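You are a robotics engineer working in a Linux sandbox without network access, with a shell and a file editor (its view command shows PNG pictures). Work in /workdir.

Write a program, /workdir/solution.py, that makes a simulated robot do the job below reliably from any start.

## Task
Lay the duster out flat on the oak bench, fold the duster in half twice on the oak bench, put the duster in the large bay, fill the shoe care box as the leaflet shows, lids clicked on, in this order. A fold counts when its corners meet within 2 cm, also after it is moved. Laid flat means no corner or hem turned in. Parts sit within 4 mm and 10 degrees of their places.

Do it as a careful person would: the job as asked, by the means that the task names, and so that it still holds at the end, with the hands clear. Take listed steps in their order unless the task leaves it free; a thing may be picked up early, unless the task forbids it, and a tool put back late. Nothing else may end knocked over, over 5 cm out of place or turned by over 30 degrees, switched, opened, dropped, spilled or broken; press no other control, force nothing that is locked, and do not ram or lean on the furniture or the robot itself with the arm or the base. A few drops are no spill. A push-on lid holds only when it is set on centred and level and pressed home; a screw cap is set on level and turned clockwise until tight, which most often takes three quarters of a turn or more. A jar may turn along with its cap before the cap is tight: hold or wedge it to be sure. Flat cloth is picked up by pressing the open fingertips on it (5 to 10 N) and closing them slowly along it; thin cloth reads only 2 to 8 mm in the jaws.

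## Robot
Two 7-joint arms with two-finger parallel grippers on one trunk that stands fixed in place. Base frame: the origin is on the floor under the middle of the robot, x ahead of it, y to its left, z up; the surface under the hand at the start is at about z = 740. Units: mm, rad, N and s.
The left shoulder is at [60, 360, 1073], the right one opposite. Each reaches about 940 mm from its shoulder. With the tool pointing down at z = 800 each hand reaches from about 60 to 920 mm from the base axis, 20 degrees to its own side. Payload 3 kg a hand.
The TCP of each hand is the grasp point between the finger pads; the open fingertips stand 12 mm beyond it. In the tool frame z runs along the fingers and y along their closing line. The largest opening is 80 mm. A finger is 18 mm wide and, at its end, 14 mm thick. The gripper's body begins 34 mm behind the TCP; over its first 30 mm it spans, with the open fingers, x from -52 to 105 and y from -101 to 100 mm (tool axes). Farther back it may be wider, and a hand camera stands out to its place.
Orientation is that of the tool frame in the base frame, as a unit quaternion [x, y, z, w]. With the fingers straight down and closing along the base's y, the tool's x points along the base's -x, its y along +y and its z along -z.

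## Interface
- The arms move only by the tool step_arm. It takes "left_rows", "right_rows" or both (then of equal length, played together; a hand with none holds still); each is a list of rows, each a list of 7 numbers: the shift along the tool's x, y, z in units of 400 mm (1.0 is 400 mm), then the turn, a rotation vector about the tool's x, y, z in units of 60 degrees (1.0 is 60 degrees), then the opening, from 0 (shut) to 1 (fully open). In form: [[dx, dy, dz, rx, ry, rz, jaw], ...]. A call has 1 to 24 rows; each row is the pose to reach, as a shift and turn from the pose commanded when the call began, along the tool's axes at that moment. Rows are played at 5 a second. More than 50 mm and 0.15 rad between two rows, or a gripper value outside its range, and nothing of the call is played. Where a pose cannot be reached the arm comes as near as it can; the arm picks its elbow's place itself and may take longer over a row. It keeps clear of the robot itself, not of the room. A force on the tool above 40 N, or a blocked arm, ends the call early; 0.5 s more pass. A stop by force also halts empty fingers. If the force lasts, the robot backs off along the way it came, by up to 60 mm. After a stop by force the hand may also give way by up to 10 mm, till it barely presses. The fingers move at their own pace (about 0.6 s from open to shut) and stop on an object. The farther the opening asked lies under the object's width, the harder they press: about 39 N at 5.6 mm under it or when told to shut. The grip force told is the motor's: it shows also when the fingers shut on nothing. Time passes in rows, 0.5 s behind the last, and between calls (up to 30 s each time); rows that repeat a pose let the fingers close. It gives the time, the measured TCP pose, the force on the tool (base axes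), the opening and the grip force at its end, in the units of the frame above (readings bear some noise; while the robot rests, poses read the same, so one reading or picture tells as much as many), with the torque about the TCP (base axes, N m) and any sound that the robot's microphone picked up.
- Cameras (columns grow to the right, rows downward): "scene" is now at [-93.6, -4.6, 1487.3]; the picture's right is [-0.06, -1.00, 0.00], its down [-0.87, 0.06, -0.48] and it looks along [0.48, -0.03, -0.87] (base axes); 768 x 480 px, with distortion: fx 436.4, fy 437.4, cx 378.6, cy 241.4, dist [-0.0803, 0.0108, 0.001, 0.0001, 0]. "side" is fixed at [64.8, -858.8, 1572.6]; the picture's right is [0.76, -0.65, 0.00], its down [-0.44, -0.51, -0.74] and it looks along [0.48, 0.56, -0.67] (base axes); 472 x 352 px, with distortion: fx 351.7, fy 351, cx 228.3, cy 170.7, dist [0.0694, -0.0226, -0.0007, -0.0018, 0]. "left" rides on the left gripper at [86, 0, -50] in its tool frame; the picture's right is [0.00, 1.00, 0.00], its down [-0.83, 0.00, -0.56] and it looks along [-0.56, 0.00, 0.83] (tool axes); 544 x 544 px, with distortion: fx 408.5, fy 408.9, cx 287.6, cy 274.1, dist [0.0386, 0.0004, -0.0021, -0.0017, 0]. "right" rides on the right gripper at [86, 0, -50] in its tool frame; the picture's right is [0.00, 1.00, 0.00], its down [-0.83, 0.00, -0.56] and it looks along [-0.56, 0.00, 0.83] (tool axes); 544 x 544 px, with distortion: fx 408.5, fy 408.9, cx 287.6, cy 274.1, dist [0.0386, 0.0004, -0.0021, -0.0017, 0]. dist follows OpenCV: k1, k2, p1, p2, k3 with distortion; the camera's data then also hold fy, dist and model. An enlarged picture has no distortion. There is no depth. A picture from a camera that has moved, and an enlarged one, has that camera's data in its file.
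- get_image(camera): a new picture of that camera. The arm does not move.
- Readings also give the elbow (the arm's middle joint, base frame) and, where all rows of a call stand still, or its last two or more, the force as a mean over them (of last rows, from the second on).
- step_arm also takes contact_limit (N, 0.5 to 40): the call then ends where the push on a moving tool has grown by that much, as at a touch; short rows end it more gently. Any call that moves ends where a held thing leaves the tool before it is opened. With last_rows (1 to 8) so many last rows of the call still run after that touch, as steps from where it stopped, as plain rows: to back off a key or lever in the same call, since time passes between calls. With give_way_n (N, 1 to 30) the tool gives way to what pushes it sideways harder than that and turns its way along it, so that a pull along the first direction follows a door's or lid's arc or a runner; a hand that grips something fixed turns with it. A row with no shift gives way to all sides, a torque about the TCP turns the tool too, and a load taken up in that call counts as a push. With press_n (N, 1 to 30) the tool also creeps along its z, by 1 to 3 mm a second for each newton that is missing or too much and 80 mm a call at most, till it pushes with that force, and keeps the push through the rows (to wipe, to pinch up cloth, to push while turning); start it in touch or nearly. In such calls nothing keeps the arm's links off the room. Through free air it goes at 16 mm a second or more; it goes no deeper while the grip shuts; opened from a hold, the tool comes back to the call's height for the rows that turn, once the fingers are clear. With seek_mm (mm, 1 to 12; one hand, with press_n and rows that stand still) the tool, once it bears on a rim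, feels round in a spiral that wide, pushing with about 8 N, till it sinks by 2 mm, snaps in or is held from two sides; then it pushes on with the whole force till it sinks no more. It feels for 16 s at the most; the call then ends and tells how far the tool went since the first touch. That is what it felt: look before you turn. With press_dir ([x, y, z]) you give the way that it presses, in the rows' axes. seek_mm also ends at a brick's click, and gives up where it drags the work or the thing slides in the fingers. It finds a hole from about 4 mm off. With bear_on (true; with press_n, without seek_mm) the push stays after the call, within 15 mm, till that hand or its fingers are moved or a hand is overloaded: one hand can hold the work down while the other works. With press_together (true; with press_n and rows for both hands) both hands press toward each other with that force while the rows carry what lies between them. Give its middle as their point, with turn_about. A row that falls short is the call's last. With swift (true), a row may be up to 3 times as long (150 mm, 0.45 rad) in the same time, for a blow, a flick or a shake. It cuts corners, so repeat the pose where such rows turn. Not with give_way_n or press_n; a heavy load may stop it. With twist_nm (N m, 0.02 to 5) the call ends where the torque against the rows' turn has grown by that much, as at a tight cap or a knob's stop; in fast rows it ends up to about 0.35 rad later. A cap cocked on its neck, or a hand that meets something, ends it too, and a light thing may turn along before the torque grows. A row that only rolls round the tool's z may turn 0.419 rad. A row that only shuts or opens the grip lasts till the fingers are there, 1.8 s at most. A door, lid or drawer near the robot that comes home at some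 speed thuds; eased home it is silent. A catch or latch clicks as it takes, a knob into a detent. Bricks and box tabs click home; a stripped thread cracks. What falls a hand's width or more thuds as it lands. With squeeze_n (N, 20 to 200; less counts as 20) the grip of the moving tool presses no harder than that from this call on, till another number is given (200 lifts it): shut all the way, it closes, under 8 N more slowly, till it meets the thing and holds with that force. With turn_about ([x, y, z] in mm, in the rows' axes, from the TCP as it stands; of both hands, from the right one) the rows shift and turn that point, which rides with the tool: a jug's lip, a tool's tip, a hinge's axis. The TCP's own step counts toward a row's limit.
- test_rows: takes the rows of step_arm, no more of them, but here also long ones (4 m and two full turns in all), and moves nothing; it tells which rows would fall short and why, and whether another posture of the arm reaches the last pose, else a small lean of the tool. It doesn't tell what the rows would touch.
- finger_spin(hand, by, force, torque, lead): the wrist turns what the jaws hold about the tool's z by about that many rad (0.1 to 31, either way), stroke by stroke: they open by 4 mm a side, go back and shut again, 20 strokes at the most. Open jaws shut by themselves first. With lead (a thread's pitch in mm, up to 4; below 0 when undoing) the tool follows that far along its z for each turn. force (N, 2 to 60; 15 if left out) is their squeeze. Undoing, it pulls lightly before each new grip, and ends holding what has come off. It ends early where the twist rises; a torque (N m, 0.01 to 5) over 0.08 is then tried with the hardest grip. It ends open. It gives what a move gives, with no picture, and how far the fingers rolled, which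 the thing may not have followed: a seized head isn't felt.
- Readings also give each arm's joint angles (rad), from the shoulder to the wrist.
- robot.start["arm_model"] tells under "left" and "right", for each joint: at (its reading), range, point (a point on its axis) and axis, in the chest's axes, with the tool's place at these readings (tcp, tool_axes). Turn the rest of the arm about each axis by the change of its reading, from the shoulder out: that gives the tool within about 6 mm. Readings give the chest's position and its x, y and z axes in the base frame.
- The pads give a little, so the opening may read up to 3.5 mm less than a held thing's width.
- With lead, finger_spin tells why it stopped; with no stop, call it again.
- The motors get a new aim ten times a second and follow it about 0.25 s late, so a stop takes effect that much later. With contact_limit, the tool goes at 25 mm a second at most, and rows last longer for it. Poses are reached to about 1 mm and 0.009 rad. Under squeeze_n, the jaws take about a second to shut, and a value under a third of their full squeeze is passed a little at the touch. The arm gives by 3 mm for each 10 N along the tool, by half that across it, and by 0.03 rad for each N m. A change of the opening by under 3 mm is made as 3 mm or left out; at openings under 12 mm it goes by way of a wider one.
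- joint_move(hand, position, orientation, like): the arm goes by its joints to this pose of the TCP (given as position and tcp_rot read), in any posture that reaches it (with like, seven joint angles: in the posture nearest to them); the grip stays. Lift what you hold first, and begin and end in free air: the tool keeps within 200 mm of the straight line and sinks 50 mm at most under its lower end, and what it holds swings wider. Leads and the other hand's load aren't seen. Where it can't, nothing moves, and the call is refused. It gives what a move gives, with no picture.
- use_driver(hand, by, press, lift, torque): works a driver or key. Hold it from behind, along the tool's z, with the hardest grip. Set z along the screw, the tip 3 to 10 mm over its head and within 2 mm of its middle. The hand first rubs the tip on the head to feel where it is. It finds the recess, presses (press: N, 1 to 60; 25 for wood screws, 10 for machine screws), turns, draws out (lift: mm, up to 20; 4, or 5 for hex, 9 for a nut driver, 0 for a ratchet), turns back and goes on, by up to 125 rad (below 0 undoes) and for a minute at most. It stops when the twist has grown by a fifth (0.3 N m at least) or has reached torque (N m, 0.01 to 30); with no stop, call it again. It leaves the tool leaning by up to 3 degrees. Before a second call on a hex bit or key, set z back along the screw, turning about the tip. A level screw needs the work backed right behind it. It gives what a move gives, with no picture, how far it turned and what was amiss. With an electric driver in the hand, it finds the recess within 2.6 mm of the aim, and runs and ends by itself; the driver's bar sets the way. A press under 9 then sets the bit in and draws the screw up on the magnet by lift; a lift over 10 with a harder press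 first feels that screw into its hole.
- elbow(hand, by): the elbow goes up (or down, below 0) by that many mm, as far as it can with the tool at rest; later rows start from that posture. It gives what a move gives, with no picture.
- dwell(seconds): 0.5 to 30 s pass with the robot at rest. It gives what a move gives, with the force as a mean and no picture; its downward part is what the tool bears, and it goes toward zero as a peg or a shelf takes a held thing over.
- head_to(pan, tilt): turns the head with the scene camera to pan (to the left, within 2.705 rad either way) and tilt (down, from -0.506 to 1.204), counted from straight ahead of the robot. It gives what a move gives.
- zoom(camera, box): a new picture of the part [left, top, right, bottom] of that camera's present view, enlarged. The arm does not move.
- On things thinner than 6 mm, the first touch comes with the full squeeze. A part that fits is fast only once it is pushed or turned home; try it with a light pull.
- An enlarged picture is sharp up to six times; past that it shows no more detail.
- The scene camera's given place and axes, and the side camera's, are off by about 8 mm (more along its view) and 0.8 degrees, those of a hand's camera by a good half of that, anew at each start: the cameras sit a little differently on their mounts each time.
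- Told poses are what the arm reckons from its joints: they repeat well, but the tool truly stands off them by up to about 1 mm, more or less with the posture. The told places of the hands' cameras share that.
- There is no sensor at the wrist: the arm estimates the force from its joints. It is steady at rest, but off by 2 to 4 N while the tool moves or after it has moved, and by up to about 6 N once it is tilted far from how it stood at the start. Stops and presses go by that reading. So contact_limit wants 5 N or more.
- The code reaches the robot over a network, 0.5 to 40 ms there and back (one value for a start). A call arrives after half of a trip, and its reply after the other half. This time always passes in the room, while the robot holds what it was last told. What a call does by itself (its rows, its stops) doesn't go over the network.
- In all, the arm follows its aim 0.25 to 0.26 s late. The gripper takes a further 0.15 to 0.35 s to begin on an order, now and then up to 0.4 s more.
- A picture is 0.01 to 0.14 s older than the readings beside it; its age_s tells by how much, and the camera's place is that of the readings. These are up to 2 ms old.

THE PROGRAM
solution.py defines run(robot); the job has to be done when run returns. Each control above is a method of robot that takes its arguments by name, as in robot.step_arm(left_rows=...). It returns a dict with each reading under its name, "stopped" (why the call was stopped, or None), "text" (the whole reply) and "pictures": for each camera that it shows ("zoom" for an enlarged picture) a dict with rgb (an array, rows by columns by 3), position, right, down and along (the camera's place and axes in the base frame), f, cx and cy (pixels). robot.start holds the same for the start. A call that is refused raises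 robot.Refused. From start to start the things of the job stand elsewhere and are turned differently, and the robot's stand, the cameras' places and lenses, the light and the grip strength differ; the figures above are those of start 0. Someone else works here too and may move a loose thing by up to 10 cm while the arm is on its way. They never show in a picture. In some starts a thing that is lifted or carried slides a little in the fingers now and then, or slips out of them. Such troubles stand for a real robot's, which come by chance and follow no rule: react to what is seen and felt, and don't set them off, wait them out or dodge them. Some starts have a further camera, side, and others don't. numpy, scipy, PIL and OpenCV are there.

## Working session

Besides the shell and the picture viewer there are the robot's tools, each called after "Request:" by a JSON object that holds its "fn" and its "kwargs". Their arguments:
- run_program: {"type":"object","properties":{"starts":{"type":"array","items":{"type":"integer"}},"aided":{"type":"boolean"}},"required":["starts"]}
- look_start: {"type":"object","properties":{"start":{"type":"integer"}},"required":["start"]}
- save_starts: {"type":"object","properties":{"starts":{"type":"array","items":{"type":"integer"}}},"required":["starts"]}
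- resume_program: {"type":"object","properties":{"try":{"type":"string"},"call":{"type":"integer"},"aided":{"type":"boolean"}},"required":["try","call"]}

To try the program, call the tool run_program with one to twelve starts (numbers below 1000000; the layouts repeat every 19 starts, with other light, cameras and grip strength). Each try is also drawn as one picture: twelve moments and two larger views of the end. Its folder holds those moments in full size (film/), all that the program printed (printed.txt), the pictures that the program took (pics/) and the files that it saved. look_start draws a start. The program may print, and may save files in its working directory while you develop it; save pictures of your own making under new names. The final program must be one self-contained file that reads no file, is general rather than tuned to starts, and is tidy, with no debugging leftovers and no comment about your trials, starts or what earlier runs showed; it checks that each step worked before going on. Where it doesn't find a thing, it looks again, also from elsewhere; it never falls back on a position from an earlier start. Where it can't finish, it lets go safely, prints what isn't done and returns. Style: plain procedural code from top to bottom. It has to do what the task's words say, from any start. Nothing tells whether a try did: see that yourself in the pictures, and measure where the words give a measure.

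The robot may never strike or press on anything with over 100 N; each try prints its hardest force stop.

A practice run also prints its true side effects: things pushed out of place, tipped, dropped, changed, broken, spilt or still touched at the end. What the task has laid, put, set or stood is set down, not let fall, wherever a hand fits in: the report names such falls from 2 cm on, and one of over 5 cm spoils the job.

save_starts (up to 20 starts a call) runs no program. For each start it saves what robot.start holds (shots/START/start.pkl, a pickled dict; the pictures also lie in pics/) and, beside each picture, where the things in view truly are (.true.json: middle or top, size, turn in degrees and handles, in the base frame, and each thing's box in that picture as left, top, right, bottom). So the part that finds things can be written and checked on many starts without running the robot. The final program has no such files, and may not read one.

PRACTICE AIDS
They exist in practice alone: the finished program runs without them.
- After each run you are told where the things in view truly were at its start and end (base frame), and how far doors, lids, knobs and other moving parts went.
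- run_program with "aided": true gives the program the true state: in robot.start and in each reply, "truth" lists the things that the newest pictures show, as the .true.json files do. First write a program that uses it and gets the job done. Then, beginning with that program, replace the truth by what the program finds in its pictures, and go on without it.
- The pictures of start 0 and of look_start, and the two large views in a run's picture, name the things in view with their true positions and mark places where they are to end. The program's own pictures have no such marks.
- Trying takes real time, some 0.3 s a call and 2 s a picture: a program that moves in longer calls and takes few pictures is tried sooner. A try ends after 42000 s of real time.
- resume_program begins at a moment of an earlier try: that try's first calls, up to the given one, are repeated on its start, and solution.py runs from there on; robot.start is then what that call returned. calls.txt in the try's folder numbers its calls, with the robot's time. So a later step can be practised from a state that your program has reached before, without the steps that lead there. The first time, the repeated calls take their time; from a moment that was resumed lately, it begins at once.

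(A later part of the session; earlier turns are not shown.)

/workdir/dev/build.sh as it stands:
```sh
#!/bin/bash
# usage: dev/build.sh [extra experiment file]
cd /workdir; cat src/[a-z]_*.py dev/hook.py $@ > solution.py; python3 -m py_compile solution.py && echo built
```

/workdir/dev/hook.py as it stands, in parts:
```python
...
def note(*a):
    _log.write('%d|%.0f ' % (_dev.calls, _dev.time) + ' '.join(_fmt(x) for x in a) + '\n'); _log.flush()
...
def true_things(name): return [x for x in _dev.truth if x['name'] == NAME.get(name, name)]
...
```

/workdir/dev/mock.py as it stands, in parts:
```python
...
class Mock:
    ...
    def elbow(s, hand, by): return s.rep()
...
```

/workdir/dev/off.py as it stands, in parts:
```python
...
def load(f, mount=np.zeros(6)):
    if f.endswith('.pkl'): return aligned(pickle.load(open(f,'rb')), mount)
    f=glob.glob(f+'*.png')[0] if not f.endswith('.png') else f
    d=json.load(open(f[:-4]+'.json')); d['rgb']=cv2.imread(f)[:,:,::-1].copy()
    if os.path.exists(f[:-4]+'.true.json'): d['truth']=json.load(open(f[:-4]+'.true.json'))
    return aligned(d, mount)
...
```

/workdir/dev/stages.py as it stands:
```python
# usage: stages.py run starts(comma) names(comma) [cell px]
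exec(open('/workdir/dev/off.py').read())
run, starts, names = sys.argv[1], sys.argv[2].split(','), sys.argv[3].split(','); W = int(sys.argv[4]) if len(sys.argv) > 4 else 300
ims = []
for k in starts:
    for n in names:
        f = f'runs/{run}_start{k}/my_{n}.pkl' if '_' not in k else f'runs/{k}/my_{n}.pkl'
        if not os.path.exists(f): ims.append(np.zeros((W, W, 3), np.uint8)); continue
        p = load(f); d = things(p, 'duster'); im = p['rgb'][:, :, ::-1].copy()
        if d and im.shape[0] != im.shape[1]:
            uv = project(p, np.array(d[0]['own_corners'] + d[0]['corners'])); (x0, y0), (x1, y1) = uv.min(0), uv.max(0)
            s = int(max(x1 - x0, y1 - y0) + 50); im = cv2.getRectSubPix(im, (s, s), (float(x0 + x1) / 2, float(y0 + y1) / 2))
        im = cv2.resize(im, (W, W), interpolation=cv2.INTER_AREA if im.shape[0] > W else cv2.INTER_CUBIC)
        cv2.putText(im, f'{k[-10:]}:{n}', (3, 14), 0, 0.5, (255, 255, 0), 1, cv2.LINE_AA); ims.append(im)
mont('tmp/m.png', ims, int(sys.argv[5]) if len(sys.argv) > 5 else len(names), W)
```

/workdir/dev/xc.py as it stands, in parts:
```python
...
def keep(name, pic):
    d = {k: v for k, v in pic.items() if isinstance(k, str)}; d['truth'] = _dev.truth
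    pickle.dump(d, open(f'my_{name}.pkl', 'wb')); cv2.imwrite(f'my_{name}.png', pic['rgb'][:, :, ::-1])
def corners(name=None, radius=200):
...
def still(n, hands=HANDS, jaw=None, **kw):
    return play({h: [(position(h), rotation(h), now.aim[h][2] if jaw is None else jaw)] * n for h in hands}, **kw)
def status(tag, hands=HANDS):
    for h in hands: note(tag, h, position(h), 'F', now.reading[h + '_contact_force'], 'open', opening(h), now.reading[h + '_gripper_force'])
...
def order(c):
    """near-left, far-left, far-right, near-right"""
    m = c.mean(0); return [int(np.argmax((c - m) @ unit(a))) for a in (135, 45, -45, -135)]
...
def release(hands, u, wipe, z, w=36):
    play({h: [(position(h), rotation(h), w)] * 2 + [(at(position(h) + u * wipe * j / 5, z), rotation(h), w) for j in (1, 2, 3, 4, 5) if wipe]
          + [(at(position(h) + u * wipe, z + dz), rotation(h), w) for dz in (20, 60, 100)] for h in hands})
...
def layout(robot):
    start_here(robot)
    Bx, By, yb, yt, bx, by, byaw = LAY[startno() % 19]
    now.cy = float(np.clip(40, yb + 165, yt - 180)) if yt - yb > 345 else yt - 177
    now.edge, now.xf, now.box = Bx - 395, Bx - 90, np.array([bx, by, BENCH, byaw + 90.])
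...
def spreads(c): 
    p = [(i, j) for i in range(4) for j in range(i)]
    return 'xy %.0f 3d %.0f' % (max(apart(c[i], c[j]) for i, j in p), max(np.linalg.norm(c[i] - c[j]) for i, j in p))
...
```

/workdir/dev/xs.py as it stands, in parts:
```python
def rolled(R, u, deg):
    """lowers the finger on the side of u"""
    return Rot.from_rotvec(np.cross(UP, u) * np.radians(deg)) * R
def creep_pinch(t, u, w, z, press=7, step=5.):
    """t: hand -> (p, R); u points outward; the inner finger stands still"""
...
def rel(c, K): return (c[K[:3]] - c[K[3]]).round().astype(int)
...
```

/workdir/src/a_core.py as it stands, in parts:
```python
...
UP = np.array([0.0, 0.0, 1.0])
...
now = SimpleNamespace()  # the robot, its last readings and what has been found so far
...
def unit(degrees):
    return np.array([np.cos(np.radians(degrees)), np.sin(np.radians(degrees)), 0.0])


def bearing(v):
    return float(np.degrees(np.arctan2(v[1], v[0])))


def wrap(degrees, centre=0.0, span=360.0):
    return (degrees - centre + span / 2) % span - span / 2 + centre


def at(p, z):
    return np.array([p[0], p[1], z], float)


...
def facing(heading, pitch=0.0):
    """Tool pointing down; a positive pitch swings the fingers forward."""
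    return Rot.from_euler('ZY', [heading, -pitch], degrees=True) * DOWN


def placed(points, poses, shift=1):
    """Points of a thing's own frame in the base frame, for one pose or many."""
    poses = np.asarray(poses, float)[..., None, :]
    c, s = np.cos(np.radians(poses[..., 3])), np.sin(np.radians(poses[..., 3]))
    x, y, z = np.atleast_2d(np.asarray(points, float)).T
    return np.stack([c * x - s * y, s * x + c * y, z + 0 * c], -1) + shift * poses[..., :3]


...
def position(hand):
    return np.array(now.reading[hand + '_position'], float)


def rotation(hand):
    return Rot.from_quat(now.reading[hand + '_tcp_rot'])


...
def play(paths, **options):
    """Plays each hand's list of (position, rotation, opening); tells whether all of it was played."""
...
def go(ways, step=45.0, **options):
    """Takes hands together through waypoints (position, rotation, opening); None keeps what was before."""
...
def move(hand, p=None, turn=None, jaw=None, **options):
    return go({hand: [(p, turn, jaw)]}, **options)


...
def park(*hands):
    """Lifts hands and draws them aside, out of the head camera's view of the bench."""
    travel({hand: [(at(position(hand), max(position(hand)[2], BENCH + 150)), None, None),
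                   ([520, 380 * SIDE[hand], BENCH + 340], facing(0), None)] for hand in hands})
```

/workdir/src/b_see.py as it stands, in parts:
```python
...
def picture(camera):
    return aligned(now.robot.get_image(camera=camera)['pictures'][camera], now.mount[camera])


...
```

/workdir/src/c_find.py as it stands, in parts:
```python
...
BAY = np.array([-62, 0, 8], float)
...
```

```bash
cd /workdir && cat > dev/lg.sh <<'E'
#!/bin/bash
# usage: lg.sh run pattern [width]
for d in $(ls -d /workdir/runs/$1_start* | sort -V); do echo "== ${d##*_}"; grep -E "$2" $d/log.txt | sed -E 's/\.0+\b//g; s/^[0-9]*\|[0-9]* //' | cut -c1-${3:-170}; done
E
chmod +x dev/lg.sh; dev/lg.sh 026 "VARIANT|ERR|END [a-z]+ xy|DRAG|CLOTH [b] |TEXT|free|Error|Stuck|joints2|creep" 150; python3 dev/stages.py 026 0,2,3,6,9,15 f,hR,i,j1,k,m1 230
```

```text
== start0
VARIANT 55 0 0 0
CLOTH b [[579,154,743],[287,165,741],[274,-129,746],[564,-122,741]] 1 752
ERR1 [-10,-1,21] [0,15,13]
creep left [535.6,2.4,754] F [4.1,-2.5,6.9] open 4.9 11.4
creep right [531.4,-111.8,754.3] F [3.3,-0.30,6.5] open 3.8 9.7
DRAG [[-28,-4,8],[-32,0,0],[4,0,0],[4,0,0]]
free True {'right': [[-4, -82, 741], [6, -76, 743]]} held {'right': '[-2.6,-18.3,1.9]'}
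ERR2 xy 12 3d 35 [[2,-4,33],[-2,-3,1],[-10,-6,0]]
  TEXT left hand out of reach, approached as far as the arm can: row 1
joints2 left [-0.58,-0.35,0.63,2.7,0.30,0.75,-0.21] [49,295,1393.1]
creep right [428.4,9.4,755.1] F [1,-1.5,6.1] open 10.8 38.9
DRAG [[-2,-2,-1],[-2,-2,0],[-3,-2,0],[-2,-2,0]]
END spine xy 66 3d 67 [[38,-13,14],[8,8,0],[-15,26,0]] [[-56,-80,7],[50,-83,7],[76,55,15],[-68,46,15]]
== start1
VARIANT 80 0 0 25
CLOTH b [[671,30,742],[380,32,741],[375,-262,746],[665,-246,741]] 0.98 754
  TEXT left hand out of reach, approached as far as the arm can: row 1
joints2 left [1.6,0.20,-1.3,2.3,0.27,0.78,1.5] [140,277.9,1378.9]
ERR1 [-6,2,22] [3,13,16]
  TEXT left hand out of reach, approached as far as the arm can: row 2 (row 2: the arm would meet the other arm; short by 11 mm and 0 rad)
  TEXT right hand out of reach, approached as far as the arm can: row 1
joints2 right [-0.67,0.53,0.87,2,-0.54,0.84,0.45] [261,-439,1318]
  TEXT left hand out of reach, approached as far as the arm can: row 1 (row 1: the arm would meet the other arm; short by 14 mm and 0.087 rad)
  TEXT left hand out of reach, approached as far as the arm can: row 1 (row 1: the arm would meet the other arm; short by 19 mm and 0.105 rad)
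    second(c, K); c = corners(); note('ERR2', spreads(c), rel(c, K))
    creep_pinch(t, u, w, 758)
  File "solution.py", line 840, in creep_pinch
    play(paths, press_n=press, squeeze_n=60); status('creep', t)
== start2
VARIANT 55 1 0 25
CLOTH b [[679,180,742],[387,190,741],[374,-103,746],[664,-96,741]] 0.99 752
ERR1 [-5,-2,18] [0,15,12]
ERR1 [-4,-4,15] [1,10,10]
creep left [634.7,47.6,753.2] F [1.3,-1.4,5.4] open 3 44.4
creep right [640.9,-67.2,754.7] F [1.9,-0.70,7.6] open 2.9 44.2
DRAG [[-24,-4,15],[-29,16,13],[5,2,0],[5,2,0]]
free True {'right': [[4, -77, 741], [14, -71, 743]]} held {'right': '[0.40,-7.7,7.4]'}
ERR2 xy 22 3d 29 [[9,-15,18],[7,4,-1],[-11,-6,-1]]
  TEXT left hand out of reach, approached as far as the arm can: row 1
joints2 left [-1.6,0.14,1.6,2.4,-0.20,0.77,0.11] [140.9,408.1,1386]
creep right [536.8,8.4,755.3] F [-3.1,0.60,7] open 5.1 5.4
DRAG [[-2,-3,-4],[-1,1,0],[3,0,0],[3,0,0]]
END spine xy 50 3d 50 [[20,-20,0],[27,9,0],[-14,18,0]] [[-49,-72,6],[71,-82,14],[90,46,1],[-50,72,1]]
== start3
VARIANT 80 1 0 0
CLOTH b [[679,135,741],[390,138,741],[380,-155,747],[671,-145,741]] 0.98 750
ERR1 [-8,0,19] [3,19,12]
ERR1 [-7,0,16] [7,24,7]
creep left [641.9,-4.5,753.8] F [1,1.1,7.2] open 3.8 6.4
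creep right [647.8,-118.8,754.5] F [1.7,1.1,5.8] open 3.8 9.6
DRAG [[-23,-4,13],[-30,5,0],[5,4,0],[5,5,0]]
free True {'right': [[-6, -61, 741], [14, -71, 747]]} held {'right': '[0.80,-12.3,1.6]'}
ERR2 xy 23 3d 39 [[2,4,32],[-3,10,2],[-20,11,0]]
  TEXT left hand out of reach, approached as far as the arm can: row 1
joints2 left [-1.5,0.16,1.5,2.4,-0.23,0.78,0.22] [146.9,405.8,1385]
  TEXT stopped in row 11 (right hand): the held thing left the tool; the commanded pose is now the measured one
creep right [527.8,-8.8,755.1] F [-0.30,-1.6,2.9] open 24.8 0.60
DRAG [[-1,1,-1],[-1,0,0],[-3,0,0],[-1,1,0]]
END spine xy 23 3d 39 [[5,0,32],[9,5,2],[4,23,0]] [[-165,388,6],[-128,247,-3],[5,285,-7],[-26,424,5]]
== start6
VARIANT 55 0 1 25
CLOTH b [[573,168,757],[294,194,741],[276,-100,747],[566,-90,741]] 0.98 757
ERR1 [-8,-2,0] [8,9,12]
  TEXT right hand out of reach, approached as far as the arm can: row 1
joints2 right [0.22,-0.27,-0.07,2.7,-0.03,0.72,0.17] [56.1,-367,1399]
creep left [544.7,2.8,754.2] F [0,-0.70,9.1] open 4.1 7
creep right [531.1,-110,754.2] F [1.7,-1.5,7.3] open 4.1 7.5
DRAG [[-19,1,26],[-29,5,3],[3,5,0],[3,5,0]]
free True {'right': [[-2, -76, 741], [6, -74, 741]]} held {'right': '[0.90,-16.1,1.9]'}
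ERR2 xy 22 3d 26 [[13,-6,13],[4,1,0],[-9,-3,0]]
  TEXT left hand out of reach, approached as far as the arm can: row 1
joints2 left [-2.7,0.32,2.6,2.7,-0.23,0.75,0.13] [48.1,409,1396.2]
ERR2 xy 24 3d 24 [[13,-7,2],[15,0,0],[-9,-2,0]]
creep right [430.2,13.6,755.2] F [-1.9,0.20,7.7] open 9.4 33.2
DRAG [[-2,0,2],[-1,0,0],[-1,0,0],[-1,0,1]]
END spine xy 55 3d 55 [[35,-16,10],[32,-12,0],[-12,12,0]] [[-52,-86,15],[61,-97,26],[90,49,11],[-50,66,9]]
== start9
VARIANT 80 0 1 0
CLOTH b [[623,182,742],[330,177,741],[331,-116,748],[620,-95,741]] 1 754
ERR1 [-9,-4,21] [-1,14,14]
creep left [576.2,32.5,753.6] F [1.7,1.7,5.1] open 3.2 12.5
creep right [590.9,-81.6,754.7] F [-2.2,-2.1,7.6] open 11 42
DRAG [[-18,-9,-11],[-29,1,5],[6,0,0],[6,0,1]]
free True {'right': [[8, -79, 741], [22, -66, 741]]} held {'right': '[4.3,-15.2,-9.4]'}
ERR2 xy 22 3d 27 [[-2,-15,22],[2,-6,6],[-15,-16,0]]
  TEXT left hand out of reach, approached as far as the arm can: row 1
joints2 left [-0.72,-0.18,0.68,2.5,0.17,0.74,-0.17] [100.2,326,1395]
ERR2 xy 21 3d 21 [[2,-20,7],[5,-11,1],[-15,-14,0]]
creep right [489.1,35.4,755.5] F [-3.8,-0.40,5.2] open 4 41.8
DRAG [[-4,1,1],[-3,1,0],[-2,1,0],[-2,1,0]]
END spine xy 64 3d 64 [[33,-17,1],[16,-6,1],[-26,6,-1]] [[-69,-83,14],[63,-78,16],[68,57,3],[-73,48,2]]
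== start11
VARIANT 55 1 1 0
CLOTH b [[580,85,743],[288,97,741],[273,-197,746],[563,-187,741]] 0.99 753
ERR1 [-10,7,24] [-1,14,13]
ERR1 [-14,12,17] [-2,11,10]
creep left [526.7,-60.4,753.9] F [-0.20,-2,6.8] open 3.3 29.3
creep right [533.1,-174.3,754.3] F [-3,-1.5,9] open 11.1 26.7
DRAG [[-32,-6,11],[-29,2,2],[4,-2,0],[4,-2,0]]
free True {'right': [[4, -76, 741], [46, 36, 741]]} held {'right': '[-20.3,54.8,-37.4]'}
ERR2 xy 189 3d 189 [[-21,-133,11],[-124,26,13],[-44,-116,0]]
  TEXT left hand out of reach, approached as far as the arm can: row 1
joints2 left [-0.37,-0.31,0.58,2.7,0.25,0.75,0] [47.1,307,1394.8]
ERR2 xy 190 3d 190 [[-22,-135,11],[-124,25,13],[-44,-118,0]]
creep right [447.5,-50.1,756] F [-2.7,-1.9,6.6] open 4.5 29.2
DRAG [[-7,-2,0],[6,0,1],[-6,-1,0],[1,-3,0]]
END spine xy 145 3d 146 [[-34,-49,5],[-113,72,20],[-60,-14,0]] [[-82,-80,22],[64,-80,10],[49,40,6],[-74,50,8]]
== start15
VARIANT 80 1 1 25
CLOTH b [[726,190,746],[432,194,741],[424,-100,746],[715,-91,741]] 1 752
ERR1 [-3,0,19] [3,22,12]
ERR1 [-4,-2,15] [6,22,7]
creep left [683.9,51.3,754] F [1,0.60,6.7] open 4 8.1
creep right [690.4,-63.2,754.9] F [1.2,-2,6.7] open 3.8 7.2
DRAG [[-25,-2,14],[-30,9,8],[5,4,0],[4,5,0]]
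free True {'right': [[-5, -63, 741], [12, -74, 750]]} held {'right': '[0.40,-9.1,4.7]'}
ERR2 xy 29 3d 36 [[9,1,20],[10,7,5],[-19,10,-1]]
  TEXT left hand out of reach, approached as far as the arm can: row 1
joints2 left [-1.1,0.28,1,2.2,-0.32,0.84,0.17] [182.9,437.1,1365]
ERR2 xy 29 3d 35 [[9,2,17],[9,5,0],[-19,10,-2]]
  TEXT stopped in row 13 (right hand): the held thing left the tool; the commanded pose is now the measured one
creep right [579,20.2,755.5] F [1.9,-1.8,3.1] open 20.4 0.60
DRAG [[0,2,1],[2,1,0],[1,0,0],[1,0,0]]
END spine xy 23 3d 26 [[-8,0,18],[0,2,2],[-19,14,-1]] [[-69,-66,13],[72,-82,15],[88,59,2],[-48,80,13]]
```

View /workdir/tmp/m.png

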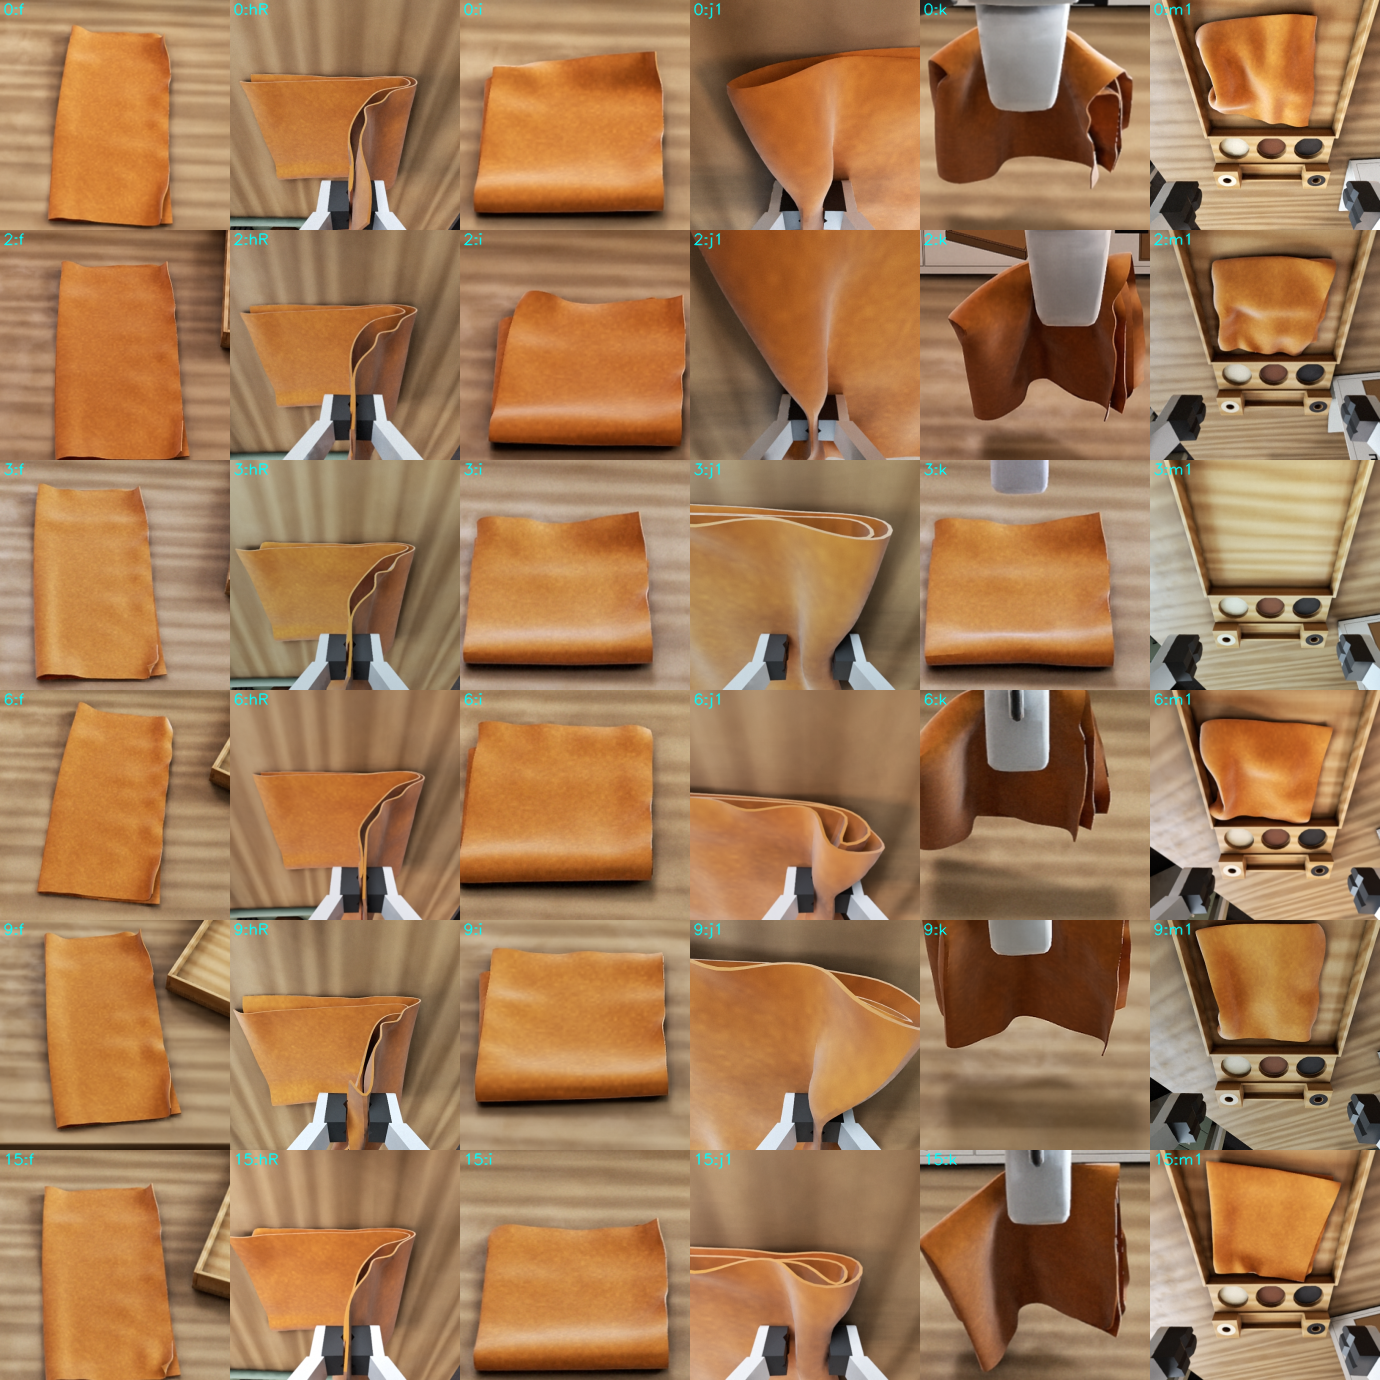

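```bash
cd /workdir
grep -n "CLOTH i\|carry" runs/026_start6/log.txt | cut -c1-150; cat dev/q.py | head -20
cat > dev/x8.py <<'E'
def variant():
    f = '/workdir/dev/queue.json'; q = json.load(open(f)); json.dump(q[1:], open(f, 'w')); return q[0]
def finish(hands):
    for _ in range(3):
        if all(now.reading[h + '_gripper_force'] > 25 for h in hands): break
        still(2, hands, jaw=0, squeeze_n=60)
    status('shut', hands)
def carry2(c, K, side, how, lift, w=46, inset=14, roll=3, off=0, zend=769):
    q = np.array(true_things('duster')[0]['corners']); k = order(q); q = q[k]; hand = 'right'; bay = placed(BAY, now.box)[0]; mid = q.mean(0)
    a = bearing(q[0] - q[3]) - 90
    out = a + {'A': 180, 'B': 90, 'C': 0, 'D': -90, 'AB': 135, 'CD': -45}[side]; u = unit(out); t = unit(out + 90); diag = len(side) == 2
    reach = max((p - mid) @ u for p in (c if side in ('C', 'D', 'CD') else q))
    m = mid + reach * u + (((c.mean(0) if side == 'CD' else q[0]) - mid) @ t if diag else off) * t
    goal = now.box[3] - (135 if diag else 90); v = unit(goal); turn = wrap(goal - out)
    h0 = min((out + 90 + 180 * j for j in range(-3, 3)), key=lambda x: max(abs(x - 40), abs(x + turn - 40))); R = facing(h0); R2 = facing(h0 + turn)
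    move(hand, at(m, 880), R); p = m - inset * u
    if how == 'creep': creep_pinch({hand: (p, rolled(R, u, roll))}, u, w, 763)
    else:
        go({hand: [(at(p, 815), rolled(R, u, roll), w), (at(p, 763), None, w)]})
        play({hand: [(position(hand), rotation(hand), w)] * 3 + [(position(hand), rotation(hand), 0)]}, press_n=7, squeeze_n=60)
    finish([hand]); c1 = corners('j', 160); note('DRAG', (c1 - c)[K].round().astype(int)); keep('j1', picture(hand))
    end = bay + ((position(hand) - mid) @ u + 10) * v + ((position(hand) - mid) @ t) * unit(goal + 90); L = 2 * reach; hi = 740 + lift
    go({hand: [(at(position(hand) - 0.2 * min(lift, 200) * u, hi), R, None)]}, step=25); corners('k', 160)
    go({hand: [(at(end - (L + 50) * v, hi), R2, None), (at(end - L * v, hi), None, None)] + [(at(end - f * L * v, zend + g * (hi - zend)), None, None) for f, g in ((.67, .85),)]}, step=25)
    corners('l', 180)
    go({hand: [(at(end - f * L * v, zend + g * (hi - zend)), None, None) for f, g in ((.37, .6), (.13, .27), (0, 0))]}, step=25)
    now.focus = bay; c2 = corners(); note('HELD', rel(placed(c2, [0, 0, 0, out - goal]), K))
    release([hand], v, 0, zend, 30)
    go({hand: [(at(bay, 930), facing(now.box[3]), 80)]}); keep('m1', picture(hand)); park(hand); c2 = corners('m', 160)
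    note('END', side, spreads(c2), rel(placed(c2, [0, 0, 0, out - goal]), K), 'change', rel(placed(c2, [0, 0, 0, out - goal]), K) - rel(c, K))
def main(robot):
    os.environ['MOCK'] = '6'; layout(robot); V = variant(); note('VARIANT', V)
    c = corners('i', 160); K = [0, 3, 1, 2]; note('BEFORE', rel(c, K))
    carry2(c, K, **V)
E
cat > dev/queue.json <<'E'
[{"side":"A","how":"creep","lift":85},{"side":"D","how":"creep","lift":85,"off":20,"w":50,"inset":14,"roll":4},{"side":"CD","how":"creep","lift":85,"w":56,"inset":18,"roll":4},{"side":"A","how":"sym","lift":175,"w":40,"inset":11,"off":20},{"side":"D","how":"creep","lift":175,"off":20,"w":50,"inset":14,"roll":4},{"side":"AB","how":"creep","lift":85,"w":60,"inset":24}]
E
cp dev/queue.json /tmp/q.json; dev/build.sh dev/xc.py dev/xs.py dev/x8.py && python3 dev/mock.py 6 && tail -2 /tmp/mockrun/log.txt | cut -c1-200; cp /tmp/q.json dev/queue.json; sed -n 50,58p runs/026_start6/calls.txt
```

```text
41:54|103 CLOTH i [[551,-41,743],[529,-36,741],[538,-34,741],[553,-34,741]] 0.26 761.0
43:54|103 carry spine 180.0 90.0 149.0
def pop():
    import fcntl
    if 'MOCK' in os.environ: return json.load(open('/workdir/dev/queue.json'))[int(os.environ['MOCK']) % len(json.load(open('/workdir/dev/queue.json')))]
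    with open('/workdir/dev/queue.json', 'r+') as f:
        fcntl.flock(f, fcntl.LOCK_EX); q = json.load(f); f.seek(0); json.dump(q[1:], f); f.truncate()
    return q[0]
def resume(robot):
    g.robot, g.t0 = robot, time.time()
    g.last = robot.dwell(seconds=0.5)
    g.jaw = {h: 0.0 if g.last[h + '_gripper_force'] > 10 else min(1.0, g.last[h + '_opening'] / 80) for h in HANDS}
    r = robot.get_image(camera='scene'); g.scene = r['pictures']['scene']
    c = np.array(thing(r, 'duster')[0]['own_corners']); g.focus = at(c.mean(0), 750); g.cy = g.focus[1]
    return c
def run(robot):
    try: main(robot)
    except Exception:
        import traceback; print(traceback.format_exc())
        if 'MOCK' in os.environ: raise
built
6 ok 22.9
18|23 END A xy 410 3d 410 [[409,27,0],[218,-191,0],[191,218,0]] change [[269,133,-16],[180,-76,-5],[106,271,0]]
18|23 END real 0.10
50 97.4 s step_arm
51 98.5 s step_arm
52 102.0 s step_arm
53 103.4 s elbow
54 103.5 s zoom
55 106.4 s step_arm
56 107.7 s step_arm
57 113.1 s step_arm
58 113.1 s zoom
```

Request:
{"fn": "resume_program", "kwargs": {"try": "026_start6", "call": 54, "aided": true}}

```text
start 6: the program ran to its end; ended at 131 s after 18 calls; force stops 0; side effects: none; picture: runs/027_start6/film.png
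truly, at the start (base frame, mm): duster middle [439.0, 12.0, 758.0], its own corners [[504.0, -77.0, 757.0], [449.0, -24.0, 741.0], [364.0, 29.0, 741.0], [402.0, -86.0, 746.0]], 27% lying open; oak bench top [645.0, -12.0, 740.0], turned -90.0 degrees; large bay top [481.0, -314.0, 748.0], turned -121.0 degrees; shoe care box middle [535.0, -346.0, 758.0], turned -121.0 degrees; polish tin middle [474.0, 269.0, 755.0], turned -90.0 degrees; polish tin middle [473.0, 419.0, 755.0], turned -90.0 degrees; polish tin middle [473.0, 344.0, 755.0], turned -90.0 degrees; polish dauber middle [688.0, 366.0, 790.0], turned -90.0 degrees; polish dauber middle [688.0, 426.0, 790.0], turned -90.0 degrees; shining brush middle [632.0, 305.0, 763.0], turned -90.0 degrees; polish lid middle [558.0, 344.0, 750.0], turned -90.0 degrees; polish lid middle [559.0, 269.0, 750.0], turned -90.0 degrees; polish lid middle [558.0, 419.0, 750.0], turned -90.0 degrees; polish tray middle [573.0, 345.0, 756.0], turned -90.0 degrees; shoe care leaflet middle [775.0, -12.0, 873.0], turned -90.0 degrees
truly, at the end (base frame, mm): duster middle [477.0, -320.0, 753.0], its own corners [[574.0, -295.0, 754.0], [568.0, -300.0, 749.0], [568.0, -301.0, 750.0], [574.0, -287.0, 749.0]], 26% lying open; oak bench top [645.0, -12.0, 740.0], turned -90.0 degrees; large bay top [481.0, -314.0, 748.0], turned -121.0 degrees; shoe care box middle [535.0, -346.0, 758.0], turned -121.0 degrees; polish tin middle [474.0, 269.0, 755.0], turned -90.0 degrees; polish tin middle [473.0, 419.0, 755.0], turned -90.0 degrees; polish tin middle [473.0, 344.0, 755.0], turned -90.0 degrees; polish dauber middle [688.0, 366.0, 790.0], turned -90.0 degrees; polish dauber middle [688.0, 426.0, 790.0], turned -90.0 degrees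; shining brush middle [632.0, 305.0, 763.0], turned -90.0 degrees; polish lid middle [558.0, 344.0, 750.0], turned -90.0 degrees; polish lid middle [559.0, 269.0, 750.0], turned -90.0 degrees; polish lid middle [558.0, 419.0, 750.0], turned -90.0 degrees; polish tray middle [573.0, 345.0, 756.0], turned -90.0 degrees; yellow t-shirt middle [742.0, 599.0, 772.0], its own corners (two of the hem, then the upper outer ends) [[821.0, 603.0, 741.0], [749.0, 595.0, 741.0], [693.0, 698.0, 741.0], [796.0, 522.0, 741.0]], the middle of its top edge [658.0, 622.0, 745.0], 20% lying open
```

Request:
{"fn": "resume_program", "kwargs": {"try": "026_start6", "call": 54, "aided": true}}

```text
start 6: the program ran to its end; ended at 133 s after 21 calls; force stops 0; side effects: none; picture: runs/028_start6/film.png
truly, at the start (base frame, mm): duster middle [439.0, 12.0, 758.0], its own corners [[504.0, -77.0, 757.0], [449.0, -24.0, 741.0], [364.0, 29.0, 741.0], [402.0, -86.0, 746.0]], 27% lying open; oak bench top [645.0, -12.0, 740.0], turned -90.0 degrees; large bay top [481.0, -314.0, 748.0], turned -121.0 degrees; shoe care box middle [535.0, -346.0, 758.0], turned -121.0 degrees; polish tin middle [474.0, 269.0, 755.0], turned -90.0 degrees; polish tin middle [473.0, 419.0, 755.0], turned -90.0 degrees; polish tin middle [473.0, 344.0, 755.0], turned -90.0 degrees; polish dauber middle [688.0, 366.0, 790.0], turned -90.0 degrees; polish dauber middle [688.0, 426.0, 790.0], turned -90.0 degrees; shining brush middle [632.0, 305.0, 763.0], turned -90.0 degrees; polish lid middle [558.0, 344.0, 750.0], turned -90.0 degrees; polish lid middle [559.0, 269.0, 750.0], turned -90.0 degrees; polish lid middle [558.0, 419.0, 750.0], turned -90.0 degrees; polish tray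 middle [573.0, 345.0, 756.0], turned -90.0 degrees; shoe care leaflet middle [775.0, -12.0, 873.0], turned -90.0 degrees
truly, at the end (base frame, mm): duster middle [491.0, -306.0, 761.0], its own corners [[490.0, -420.0, 753.0], [499.0, -193.0, 778.0], [502.0, -381.0, 749.0], [484.0, -407.0, 749.0]], 26% lying open; oak bench top [645.0, -12.0, 740.0], turned -90.0 degrees; large bay top [481.0, -314.0, 748.0], turned -121.0 degrees; shoe care box middle [535.0, -346.0, 758.0], turned -121.0 degrees; polish tin middle [474.0, 269.0, 755.0], turned -90.0 degrees; polish tin middle [473.0, 419.0, 755.0], turned -90.0 degrees; polish tin middle [473.0, 344.0, 755.0], turned -90.0 degrees; polish dauber middle [688.0, 366.0, 790.0], turned -90.0 degrees; polish dauber middle [688.0, 426.0, 790.0], turned -90.0 degrees; shining brush middle [632.0, 305.0, 763.0], turned -90.0 degrees; polish lid middle [558.0, 344.0, 750.0], turned -90.0 degrees; polish lid middle [559.0, 269.0, 750.0], turned -90.0 degrees; polish lid middle [558.0, 419.0, 750.0], turned -90.0 degrees; polish tray middle [573.0, 345.0, 756.0], turned -90.0 degrees; yellow t-shirt middle [742.0, 599.0, 772.0], its own corners (two of the hem, then the upper outer ends) [[821.0, 603.0, 741.0], [749.0, 595.0, 741.0], [693.0, 698.0, 741.0], [796.0, 522.0, 741.0]], the middle of its top edge [658.0, 622.0, 745.0], 20% lying open
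```

Request:
{"fn": "resume_program", "kwargs": {"try": "026_start6", "call": 54, "aided": true}}

```text
start 6: the program ran to its end; ended at 141 s after 21 calls; force stops 0; side effects: none; picture: runs/029_start6/film.png
truly, at the start (base frame, mm): duster middle [439.0, 12.0, 758.0], its own corners [[504.0, -77.0, 757.0], [449.0, -24.0, 741.0], [364.0, 29.0, 741.0], [402.0, -86.0, 746.0]], 27% lying open; oak bench top [645.0, -12.0, 740.0], turned -90.0 degrees; large bay top [481.0, -314.0, 748.0], turned -121.0 degrees; shoe care box middle [535.0, -346.0, 758.0], turned -121.0 degrees; polish tin middle [474.0, 269.0, 755.0], turned -90.0 degrees; polish tin middle [473.0, 419.0, 755.0], turned -90.0 degrees; polish tin middle [473.0, 344.0, 755.0], turned -90.0 degrees; polish dauber middle [688.0, 366.0, 790.0], turned -90.0 degrees; polish dauber middle [688.0, 426.0, 790.0], turned -90.0 degrees; shining brush middle [632.0, 305.0, 763.0], turned -90.0 degrees; polish lid middle [558.0, 344.0, 750.0], turned -90.0 degrees; polish lid middle [559.0, 269.0, 750.0], turned -90.0 degrees; polish lid middle [558.0, 419.0, 750.0], turned -90.0 degrees; polish tray middle [573.0, 345.0, 756.0], turned -90.0 degrees; shoe care leaflet middle [775.0, -12.0, 873.0], turned -90.0 degrees
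truly, at the end (base frame, mm): duster middle [503.0, -265.0, 757.0], its own corners [[382.0, -342.0, 761.0], [504.0, -142.0, 742.0], [509.0, -144.0, 741.0], [399.0, -348.0, 749.0]], 38% lying open; oak bench top [645.0, -12.0, 740.0], turned -90.0 degrees; large bay top [481.0, -314.0, 748.0], turned -121.0 degrees; shoe care box middle [535.0, -346.0, 758.0], turned -121.0 degrees; polish tin middle [474.0, 269.0, 755.0], turned -90.0 degrees; polish tin middle [473.0, 419.0, 755.0], turned -90.0 degrees; polish tin middle [473.0, 344.0, 755.0], turned -90.0 degrees; polish dauber middle [688.0, 366.0, 790.0], turned -90.0 degrees; polish dauber middle [688.0, 426.0, 790.0], turned -90.0 degrees; shining brush middle [632.0, 305.0, 763.0], turned -90.0 degrees; polish lid middle [558.0, 344.0, 750.0], turned -90.0 degrees; polish lid middle [559.0, 269.0, 750.0], turned -90.0 degrees; polish lid middle [558.0, 419.0, 750.0], turned -90.0 degrees; polish tray middle [573.0, 345.0, 756.0], turned -90.0 degrees; yellow t-shirt middle [742.0, 599.0, 772.0], its own corners (two of the hem, then the upper outer ends) [[821.0, 603.0, 741.0], [749.0, 595.0, 741.0], [693.0, 698.0, 741.0], [796.0, 522.0, 741.0]], the middle of its top edge [658.0, 622.0, 745.0], 20% lying open
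```

Request:
{"fn": "resume_program", "kwargs": {"try": "026_start6", "call": 54, "aided": true}}

```text
start 6: the program ran to its end; ended at 129 s after 18 calls; force stops 0; side effects: none; picture: runs/030_start6/film.png
truly, at the start (base frame, mm): duster middle [439.0, 12.0, 758.0], its own corners [[504.0, -77.0, 757.0], [449.0, -24.0, 741.0], [364.0, 29.0, 741.0], [402.0, -86.0, 746.0]], 27% lying open; oak bench top [645.0, -12.0, 740.0], turned -90.0 degrees; large bay top [481.0, -314.0, 748.0], turned -121.0 degrees; shoe care box middle [535.0, -346.0, 758.0], turned -121.0 degrees; polish tin middle [474.0, 269.0, 755.0], turned -90.0 degrees; polish tin middle [473.0, 419.0, 755.0], turned -90.0 degrees; polish tin middle [473.0, 344.0, 755.0], turned -90.0 degrees; polish dauber middle [688.0, 366.0, 790.0], turned -90.0 degrees; polish dauber middle [688.0, 426.0, 790.0], turned -90.0 degrees; shining brush middle [632.0, 305.0, 763.0], turned -90.0 degrees; polish lid middle [558.0, 344.0, 750.0], turned -90.0 degrees; polish lid middle [559.0, 269.0, 750.0], turned -90.0 degrees; polish lid middle [558.0, 419.0, 750.0], turned -90.0 degrees; polish tray middle [573.0, 345.0, 756.0], turned -90.0 degrees; shoe care leaflet middle [775.0, -12.0, 873.0], turned -90.0 degrees
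truly, at the end (base frame, mm): duster middle [480.0, -337.0, 759.0], its own corners [[576.0, -309.0, 750.0], [531.0, -343.0, 749.0], [555.0, -334.0, 749.0], [553.0, -317.0, 749.0]], 25% lying open; oak bench top [645.0, -12.0, 740.0], turned -90.0 degrees; large bay top [480.0, -316.0, 748.0], turned -121.0 degrees; shoe care box middle [534.0, -348.0, 758.0], turned -121.0 degrees; polish tin middle [474.0, 269.0, 755.0], turned -90.0 degrees; polish tin middle [473.0, 419.0, 755.0], turned -90.0 degrees; polish tin middle [473.0, 344.0, 755.0], turned -90.0 degrees; polish dauber middle [688.0, 366.0, 790.0], turned -90.0 degrees; polish dauber middle [688.0, 426.0, 790.0], turned -90.0 degrees; shining brush middle [632.0, 305.0, 763.0], turned -90.0 degrees; polish lid middle [558.0, 344.0, 750.0], turned -90.0 degrees; polish lid middle [559.0, 269.0, 750.0], turned -90.0 degrees; polish lid middle [558.0, 419.0, 750.0], turned -90.0 degrees; polish tray middle [573.0, 345.0, 756.0], turned -90.0 degrees; yellow t-shirt middle [742.0, 599.0, 772.0], its own corners (two of the hem, then the upper outer ends) [[821.0, 603.0, 741.0], [749.0, 595.0, 741.0], [693.0, 698.0, 741.0], [796.0, 522.0, 741.0]], the middle of its top edge [658.0, 622.0, 745.0], 20% lying open
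```

Request:
{"fn": "resume_program", "kwargs": {"try": "026_start6", "call": 54, "aided": true}}

```text
start 6: the program ran to its end; ended at 132 s after 18 calls; force stops 0; side effects: none; picture: runs/031_start6/film.png
truly, at the start (base frame, mm): duster middle [439.0, 12.0, 758.0], its own corners [[504.0, -77.0, 757.0], [449.0, -24.0, 741.0], [364.0, 29.0, 741.0], [402.0, -86.0, 746.0]], 27% lying open; oak bench top [645.0, -12.0, 740.0], turned -90.0 degrees; large bay top [481.0, -314.0, 748.0], turned -121.0 degrees; shoe care box middle [535.0, -346.0, 758.0], turned -121.0 degrees; polish tin middle [474.0, 269.0, 755.0], turned -90.0 degrees; polish tin middle [473.0, 419.0, 755.0], turned -90.0 degrees; polish tin middle [473.0, 344.0, 755.0], turned -90.0 degrees; polish dauber middle [688.0, 366.0, 790.0], turned -90.0 degrees; polish dauber middle [688.0, 426.0, 790.0], turned -90.0 degrees; shining brush middle [632.0, 305.0, 763.0], turned -90.0 degrees; polish lid middle [558.0, 344.0, 750.0], turned -90.0 degrees; polish lid middle [559.0, 269.0, 750.0], turned -90.0 degrees; polish lid middle [558.0, 419.0, 750.0], turned -90.0 degrees; polish tray middle [573.0, 345.0, 756.0], turned -90.0 degrees; shoe care leaflet middle [775.0, -12.0, 873.0], turned -90.0 degrees
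truly, at the end (base frame, mm): duster middle [493.0, -308.0, 758.0], its own corners [[501.0, -417.0, 750.0], [598.0, -297.0, 770.0], [499.0, -392.0, 749.0], [492.0, -406.0, 749.0]], 26% lying open; oak bench top [645.0, -12.0, 740.0], turned -90.0 degrees; large bay top [481.0, -314.0, 748.0], turned -121.0 degrees; shoe care box middle [535.0, -346.0, 758.0], turned -121.0 degrees; polish tin middle [474.0, 269.0, 755.0], turned -90.0 degrees; polish tin middle [473.0, 419.0, 755.0], turned -90.0 degrees; polish tin middle [473.0, 344.0, 755.0], turned -90.0 degrees; polish dauber middle [688.0, 366.0, 790.0], turned -90.0 degrees; polish dauber middle [688.0, 426.0, 790.0], turned -90.0 degrees; shining brush middle [632.0, 305.0, 763.0], turned -90.0 degrees; polish lid middle [558.0, 344.0, 750.0], turned -90.0 degrees; polish lid middle [559.0, 269.0, 750.0], turned -90.0 degrees; polish lid middle [558.0, 419.0, 750.0], turned -90.0 degrees; polish tray middle [573.0, 345.0, 756.0], turned -90.0 degrees; yellow t-shirt middle [742.0, 599.0, 772.0], its own corners (two of the hem, then the upper outer ends) [[821.0, 603.0, 741.0], [749.0, 595.0, 741.0], [693.0, 698.0, 741.0], [796.0, 522.0, 741.0]], the middle of its top edge [658.0, 622.0, 745.0], 20% lying open
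```

Request:
{"fn": "resume_program", "kwargs": {"try": "026_start6", "call": 54, "aided": true}}

```text
start 6: the program ran to its end; ended at 133 s after 18 calls; force stops 0; side effects: none; picture: runs/032_start6/film.png
truly, at the start (base frame, mm): duster middle [439.0, 12.0, 758.0], its own corners [[504.0, -77.0, 757.0], [449.0, -24.0, 741.0], [364.0, 29.0, 741.0], [402.0, -86.0, 746.0]], 27% lying open; oak bench top [645.0, -12.0, 740.0], turned -90.0 degrees; large bay top [481.0, -314.0, 748.0], turned -121.0 degrees; shoe care box middle [535.0, -346.0, 758.0], turned -121.0 degrees; polish tin middle [474.0, 269.0, 755.0], turned -90.0 degrees; polish tin middle [473.0, 419.0, 755.0], turned -90.0 degrees; polish tin middle [473.0, 344.0, 755.0], turned -90.0 degrees; polish dauber middle [688.0, 366.0, 790.0], turned -90.0 degrees; polish dauber middle [688.0, 426.0, 790.0], turned -90.0 degrees; shining brush middle [632.0, 305.0, 763.0], turned -90.0 degrees; polish lid middle [558.0, 344.0, 750.0], turned -90.0 degrees; polish lid middle [559.0, 269.0, 750.0], turned -90.0 degrees; polish lid middle [558.0, 419.0, 750.0], turned -90.0 degrees; polish tray middle [573.0, 345.0, 756.0], turned -90.0 degrees; shoe care leaflet middle [775.0, -12.0, 873.0], turned -90.0 degrees
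truly, at the end (base frame, mm): duster middle [470.0, -304.0, 757.0], its own corners [[555.0, -258.0, 752.0], [543.0, -262.0, 749.0], [542.0, -254.0, 749.0], [555.0, -259.0, 749.0]], 23% lying open; oak bench top [645.0, -12.0, 740.0], turned -90.0 degrees; large bay top [481.0, -314.0, 748.0], turned -121.0 degrees; shoe care box middle [535.0, -346.0, 758.0], turned -121.0 degrees; polish tin middle [474.0, 269.0, 755.0], turned -90.0 degrees; polish tin middle [473.0, 419.0, 755.0], turned -90.0 degrees; polish tin middle [473.0, 344.0, 755.0], turned -90.0 degrees; polish dauber middle [688.0, 366.0, 790.0], turned -90.0 degrees; polish dauber middle [688.0, 426.0, 790.0], turned -90.0 degrees; shining brush middle [632.0, 305.0, 763.0], turned -90.0 degrees; polish lid middle [558.0, 344.0, 750.0], turned -90.0 degrees; polish lid middle [559.0, 269.0, 750.0], turned -90.0 degrees; polish lid middle [558.0, 419.0, 750.0], turned -90.0 degrees; polish tray middle [573.0, 345.0, 756.0], turned -90.0 degrees; yellow t-shirt middle [742.0, 599.0, 772.0], its own corners (two of the hem, then the upper outer ends) [[821.0, 603.0, 741.0], [749.0, 595.0, 741.0], [693.0, 698.0, 741.0], [796.0, 522.0, 741.0]], the middle of its top edge [658.0, 622.0, 745.0], 20% lying open
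```

```bash
cd /workdir; for r in 027 028 029 030 031 032; do dev/lg.sh $r "VARIANT|HELD|END [A-D]+ xy|DRAG|TEXT|Error|shut|creep r" 170; done; python3 dev/stages.py x 027_start6,028_start6,029_start6,030_start6,032_start6 j1,k,l,m1,m 260
```

```text
== start6
VARIANT {'side': 'A', 'how': 'creep', 'lift': 85}
creep right [429.7,34.4,754.8] F [-1.7,-2.6,7.3] open 11.2 34
shut right [429.7,34.4,754.8] F [-1.7,-2.6,7.3] open 11.2 34
DRAG [[-2,0,1],[-2,0,0],[-3,0,0],[-2,-1,1]]
HELD [[7,-2,4],[15,2,-1],[1,1,-1]]
END A xy 15 3d 15 [[8,-2,4],[15,2,-1],[1,1,-1]] change [[-5,5,2],[0,2,-1],[10,3,-1]]
== start6
VARIANT {'side': 'D', 'how': 'creep', 'lift': 85, 'off': 20, 'w': 50, 'inset': 14, 'roll': 4}
creep right [496.8,-6.8,754.9] F [-0.20,-2.4,7.2] open 4.3 8.7
shut right [496.8,-6.8,754.9] F [-0.20,-2.5,7.1] open 4.3 9.3
DRAG [[-33,12,3],[-27,3,0],[-9,10,0],[-8,27,1]]
HELD [[-8,-32,11],[-9,-23,0],[-95,155,27]]
END D xy 227 3d 229 [[10,-40,4],[-2,-32,0],[-99,160,29]] change [[-3,-33,2],[-17,-32,0],[-90,162,29]]
== start6
VARIANT {'side': 'CD', 'how': 'creep', 'lift': 85, 'w': 56, 'inset': 18, 'roll': 4}
creep right [521.9,-12.3,755.6] F [-0.40,-1.8,8.4] open 3.8 10.5
shut right [521.9,-12.3,755.6] F [-0.40,-2,8.3] open 3.8 10.7
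DRAG [[-30,27,11],[-22,31,3],[-2,3,0],[-15,15,1]]
HELD [[212,10,28],[221,17,17],[1,-5,1]]
END CD xy 235 3d 236 [[235,-7,20],[232,11,8],[1,-5,1]] change [[222,0,18],[217,11,8],[10,-3,1]]
== start6
VARIANT {'side': 'A', 'how': 'sym', 'lift': 175, 'w': 40, 'inset': 11, 'off': 20}
shut right [411.3,14.4,754.7] F [-0.60,-2.7,7.2] open 11.4 34.4
DRAG [[-11,-2,2],[-11,-2,0],[-9,-2,0],[-9,-2,1]]
HELD [[30,-4,2],[14,10,0],[-21,15,0]]
END A xy 56 3d 56 [[32,-5,1],[14,10,0],[-20,16,0]] change [[19,2,-1],[-1,10,0],[-11,18,0]]
== start6
VARIANT {'side': 'D', 'how': 'creep', 'lift': 175, 'off': 20, 'w': 50, 'inset': 14, 'roll': 4}
creep right [497.3,-5.7,755.1] F [-0.60,-2.6,8] open 8.4 33.8
shut right [497.3,-5.7,755.1] F [-0.60,-2.6,8] open 8.4 33.8
DRAG [[-32,11,9],[-32,4,10],[-11,15,0],[-9,27,1]]
HELD [[15,-7,24],[-2,-14,5],[36,132,22]]
END D xy 154 3d 156 [[15,-20,1],[1,-16,0],[36,132,21]] change [[2,-13,-1],[-14,-16,0],[45,134,21]]
== start6
VARIANT {'side': 'AB', 'how': 'creep', 'lift': 85, 'w': 60, 'inset': 24}
creep right [434.4,76.4,754.6] F [1.1,-1.5,8.6] open 4.4 33.9
shut right [434.4,76.4,754.6] F [1.1,-1.5,8.6] open 4.4 33.9
DRAG [[-2,10,2],[-2,9,0],[-2,8,0],[-2,9,0]]
HELD [[1,-13,2],[1,-13,0],[-6,-6,0]]
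END AB xy 14 3d 14 [[3,-13,3],[2,-14,0],[-6,-5,0]] change [[-10,-6,1],[-13,-14,0],[3,-3,0]]
```

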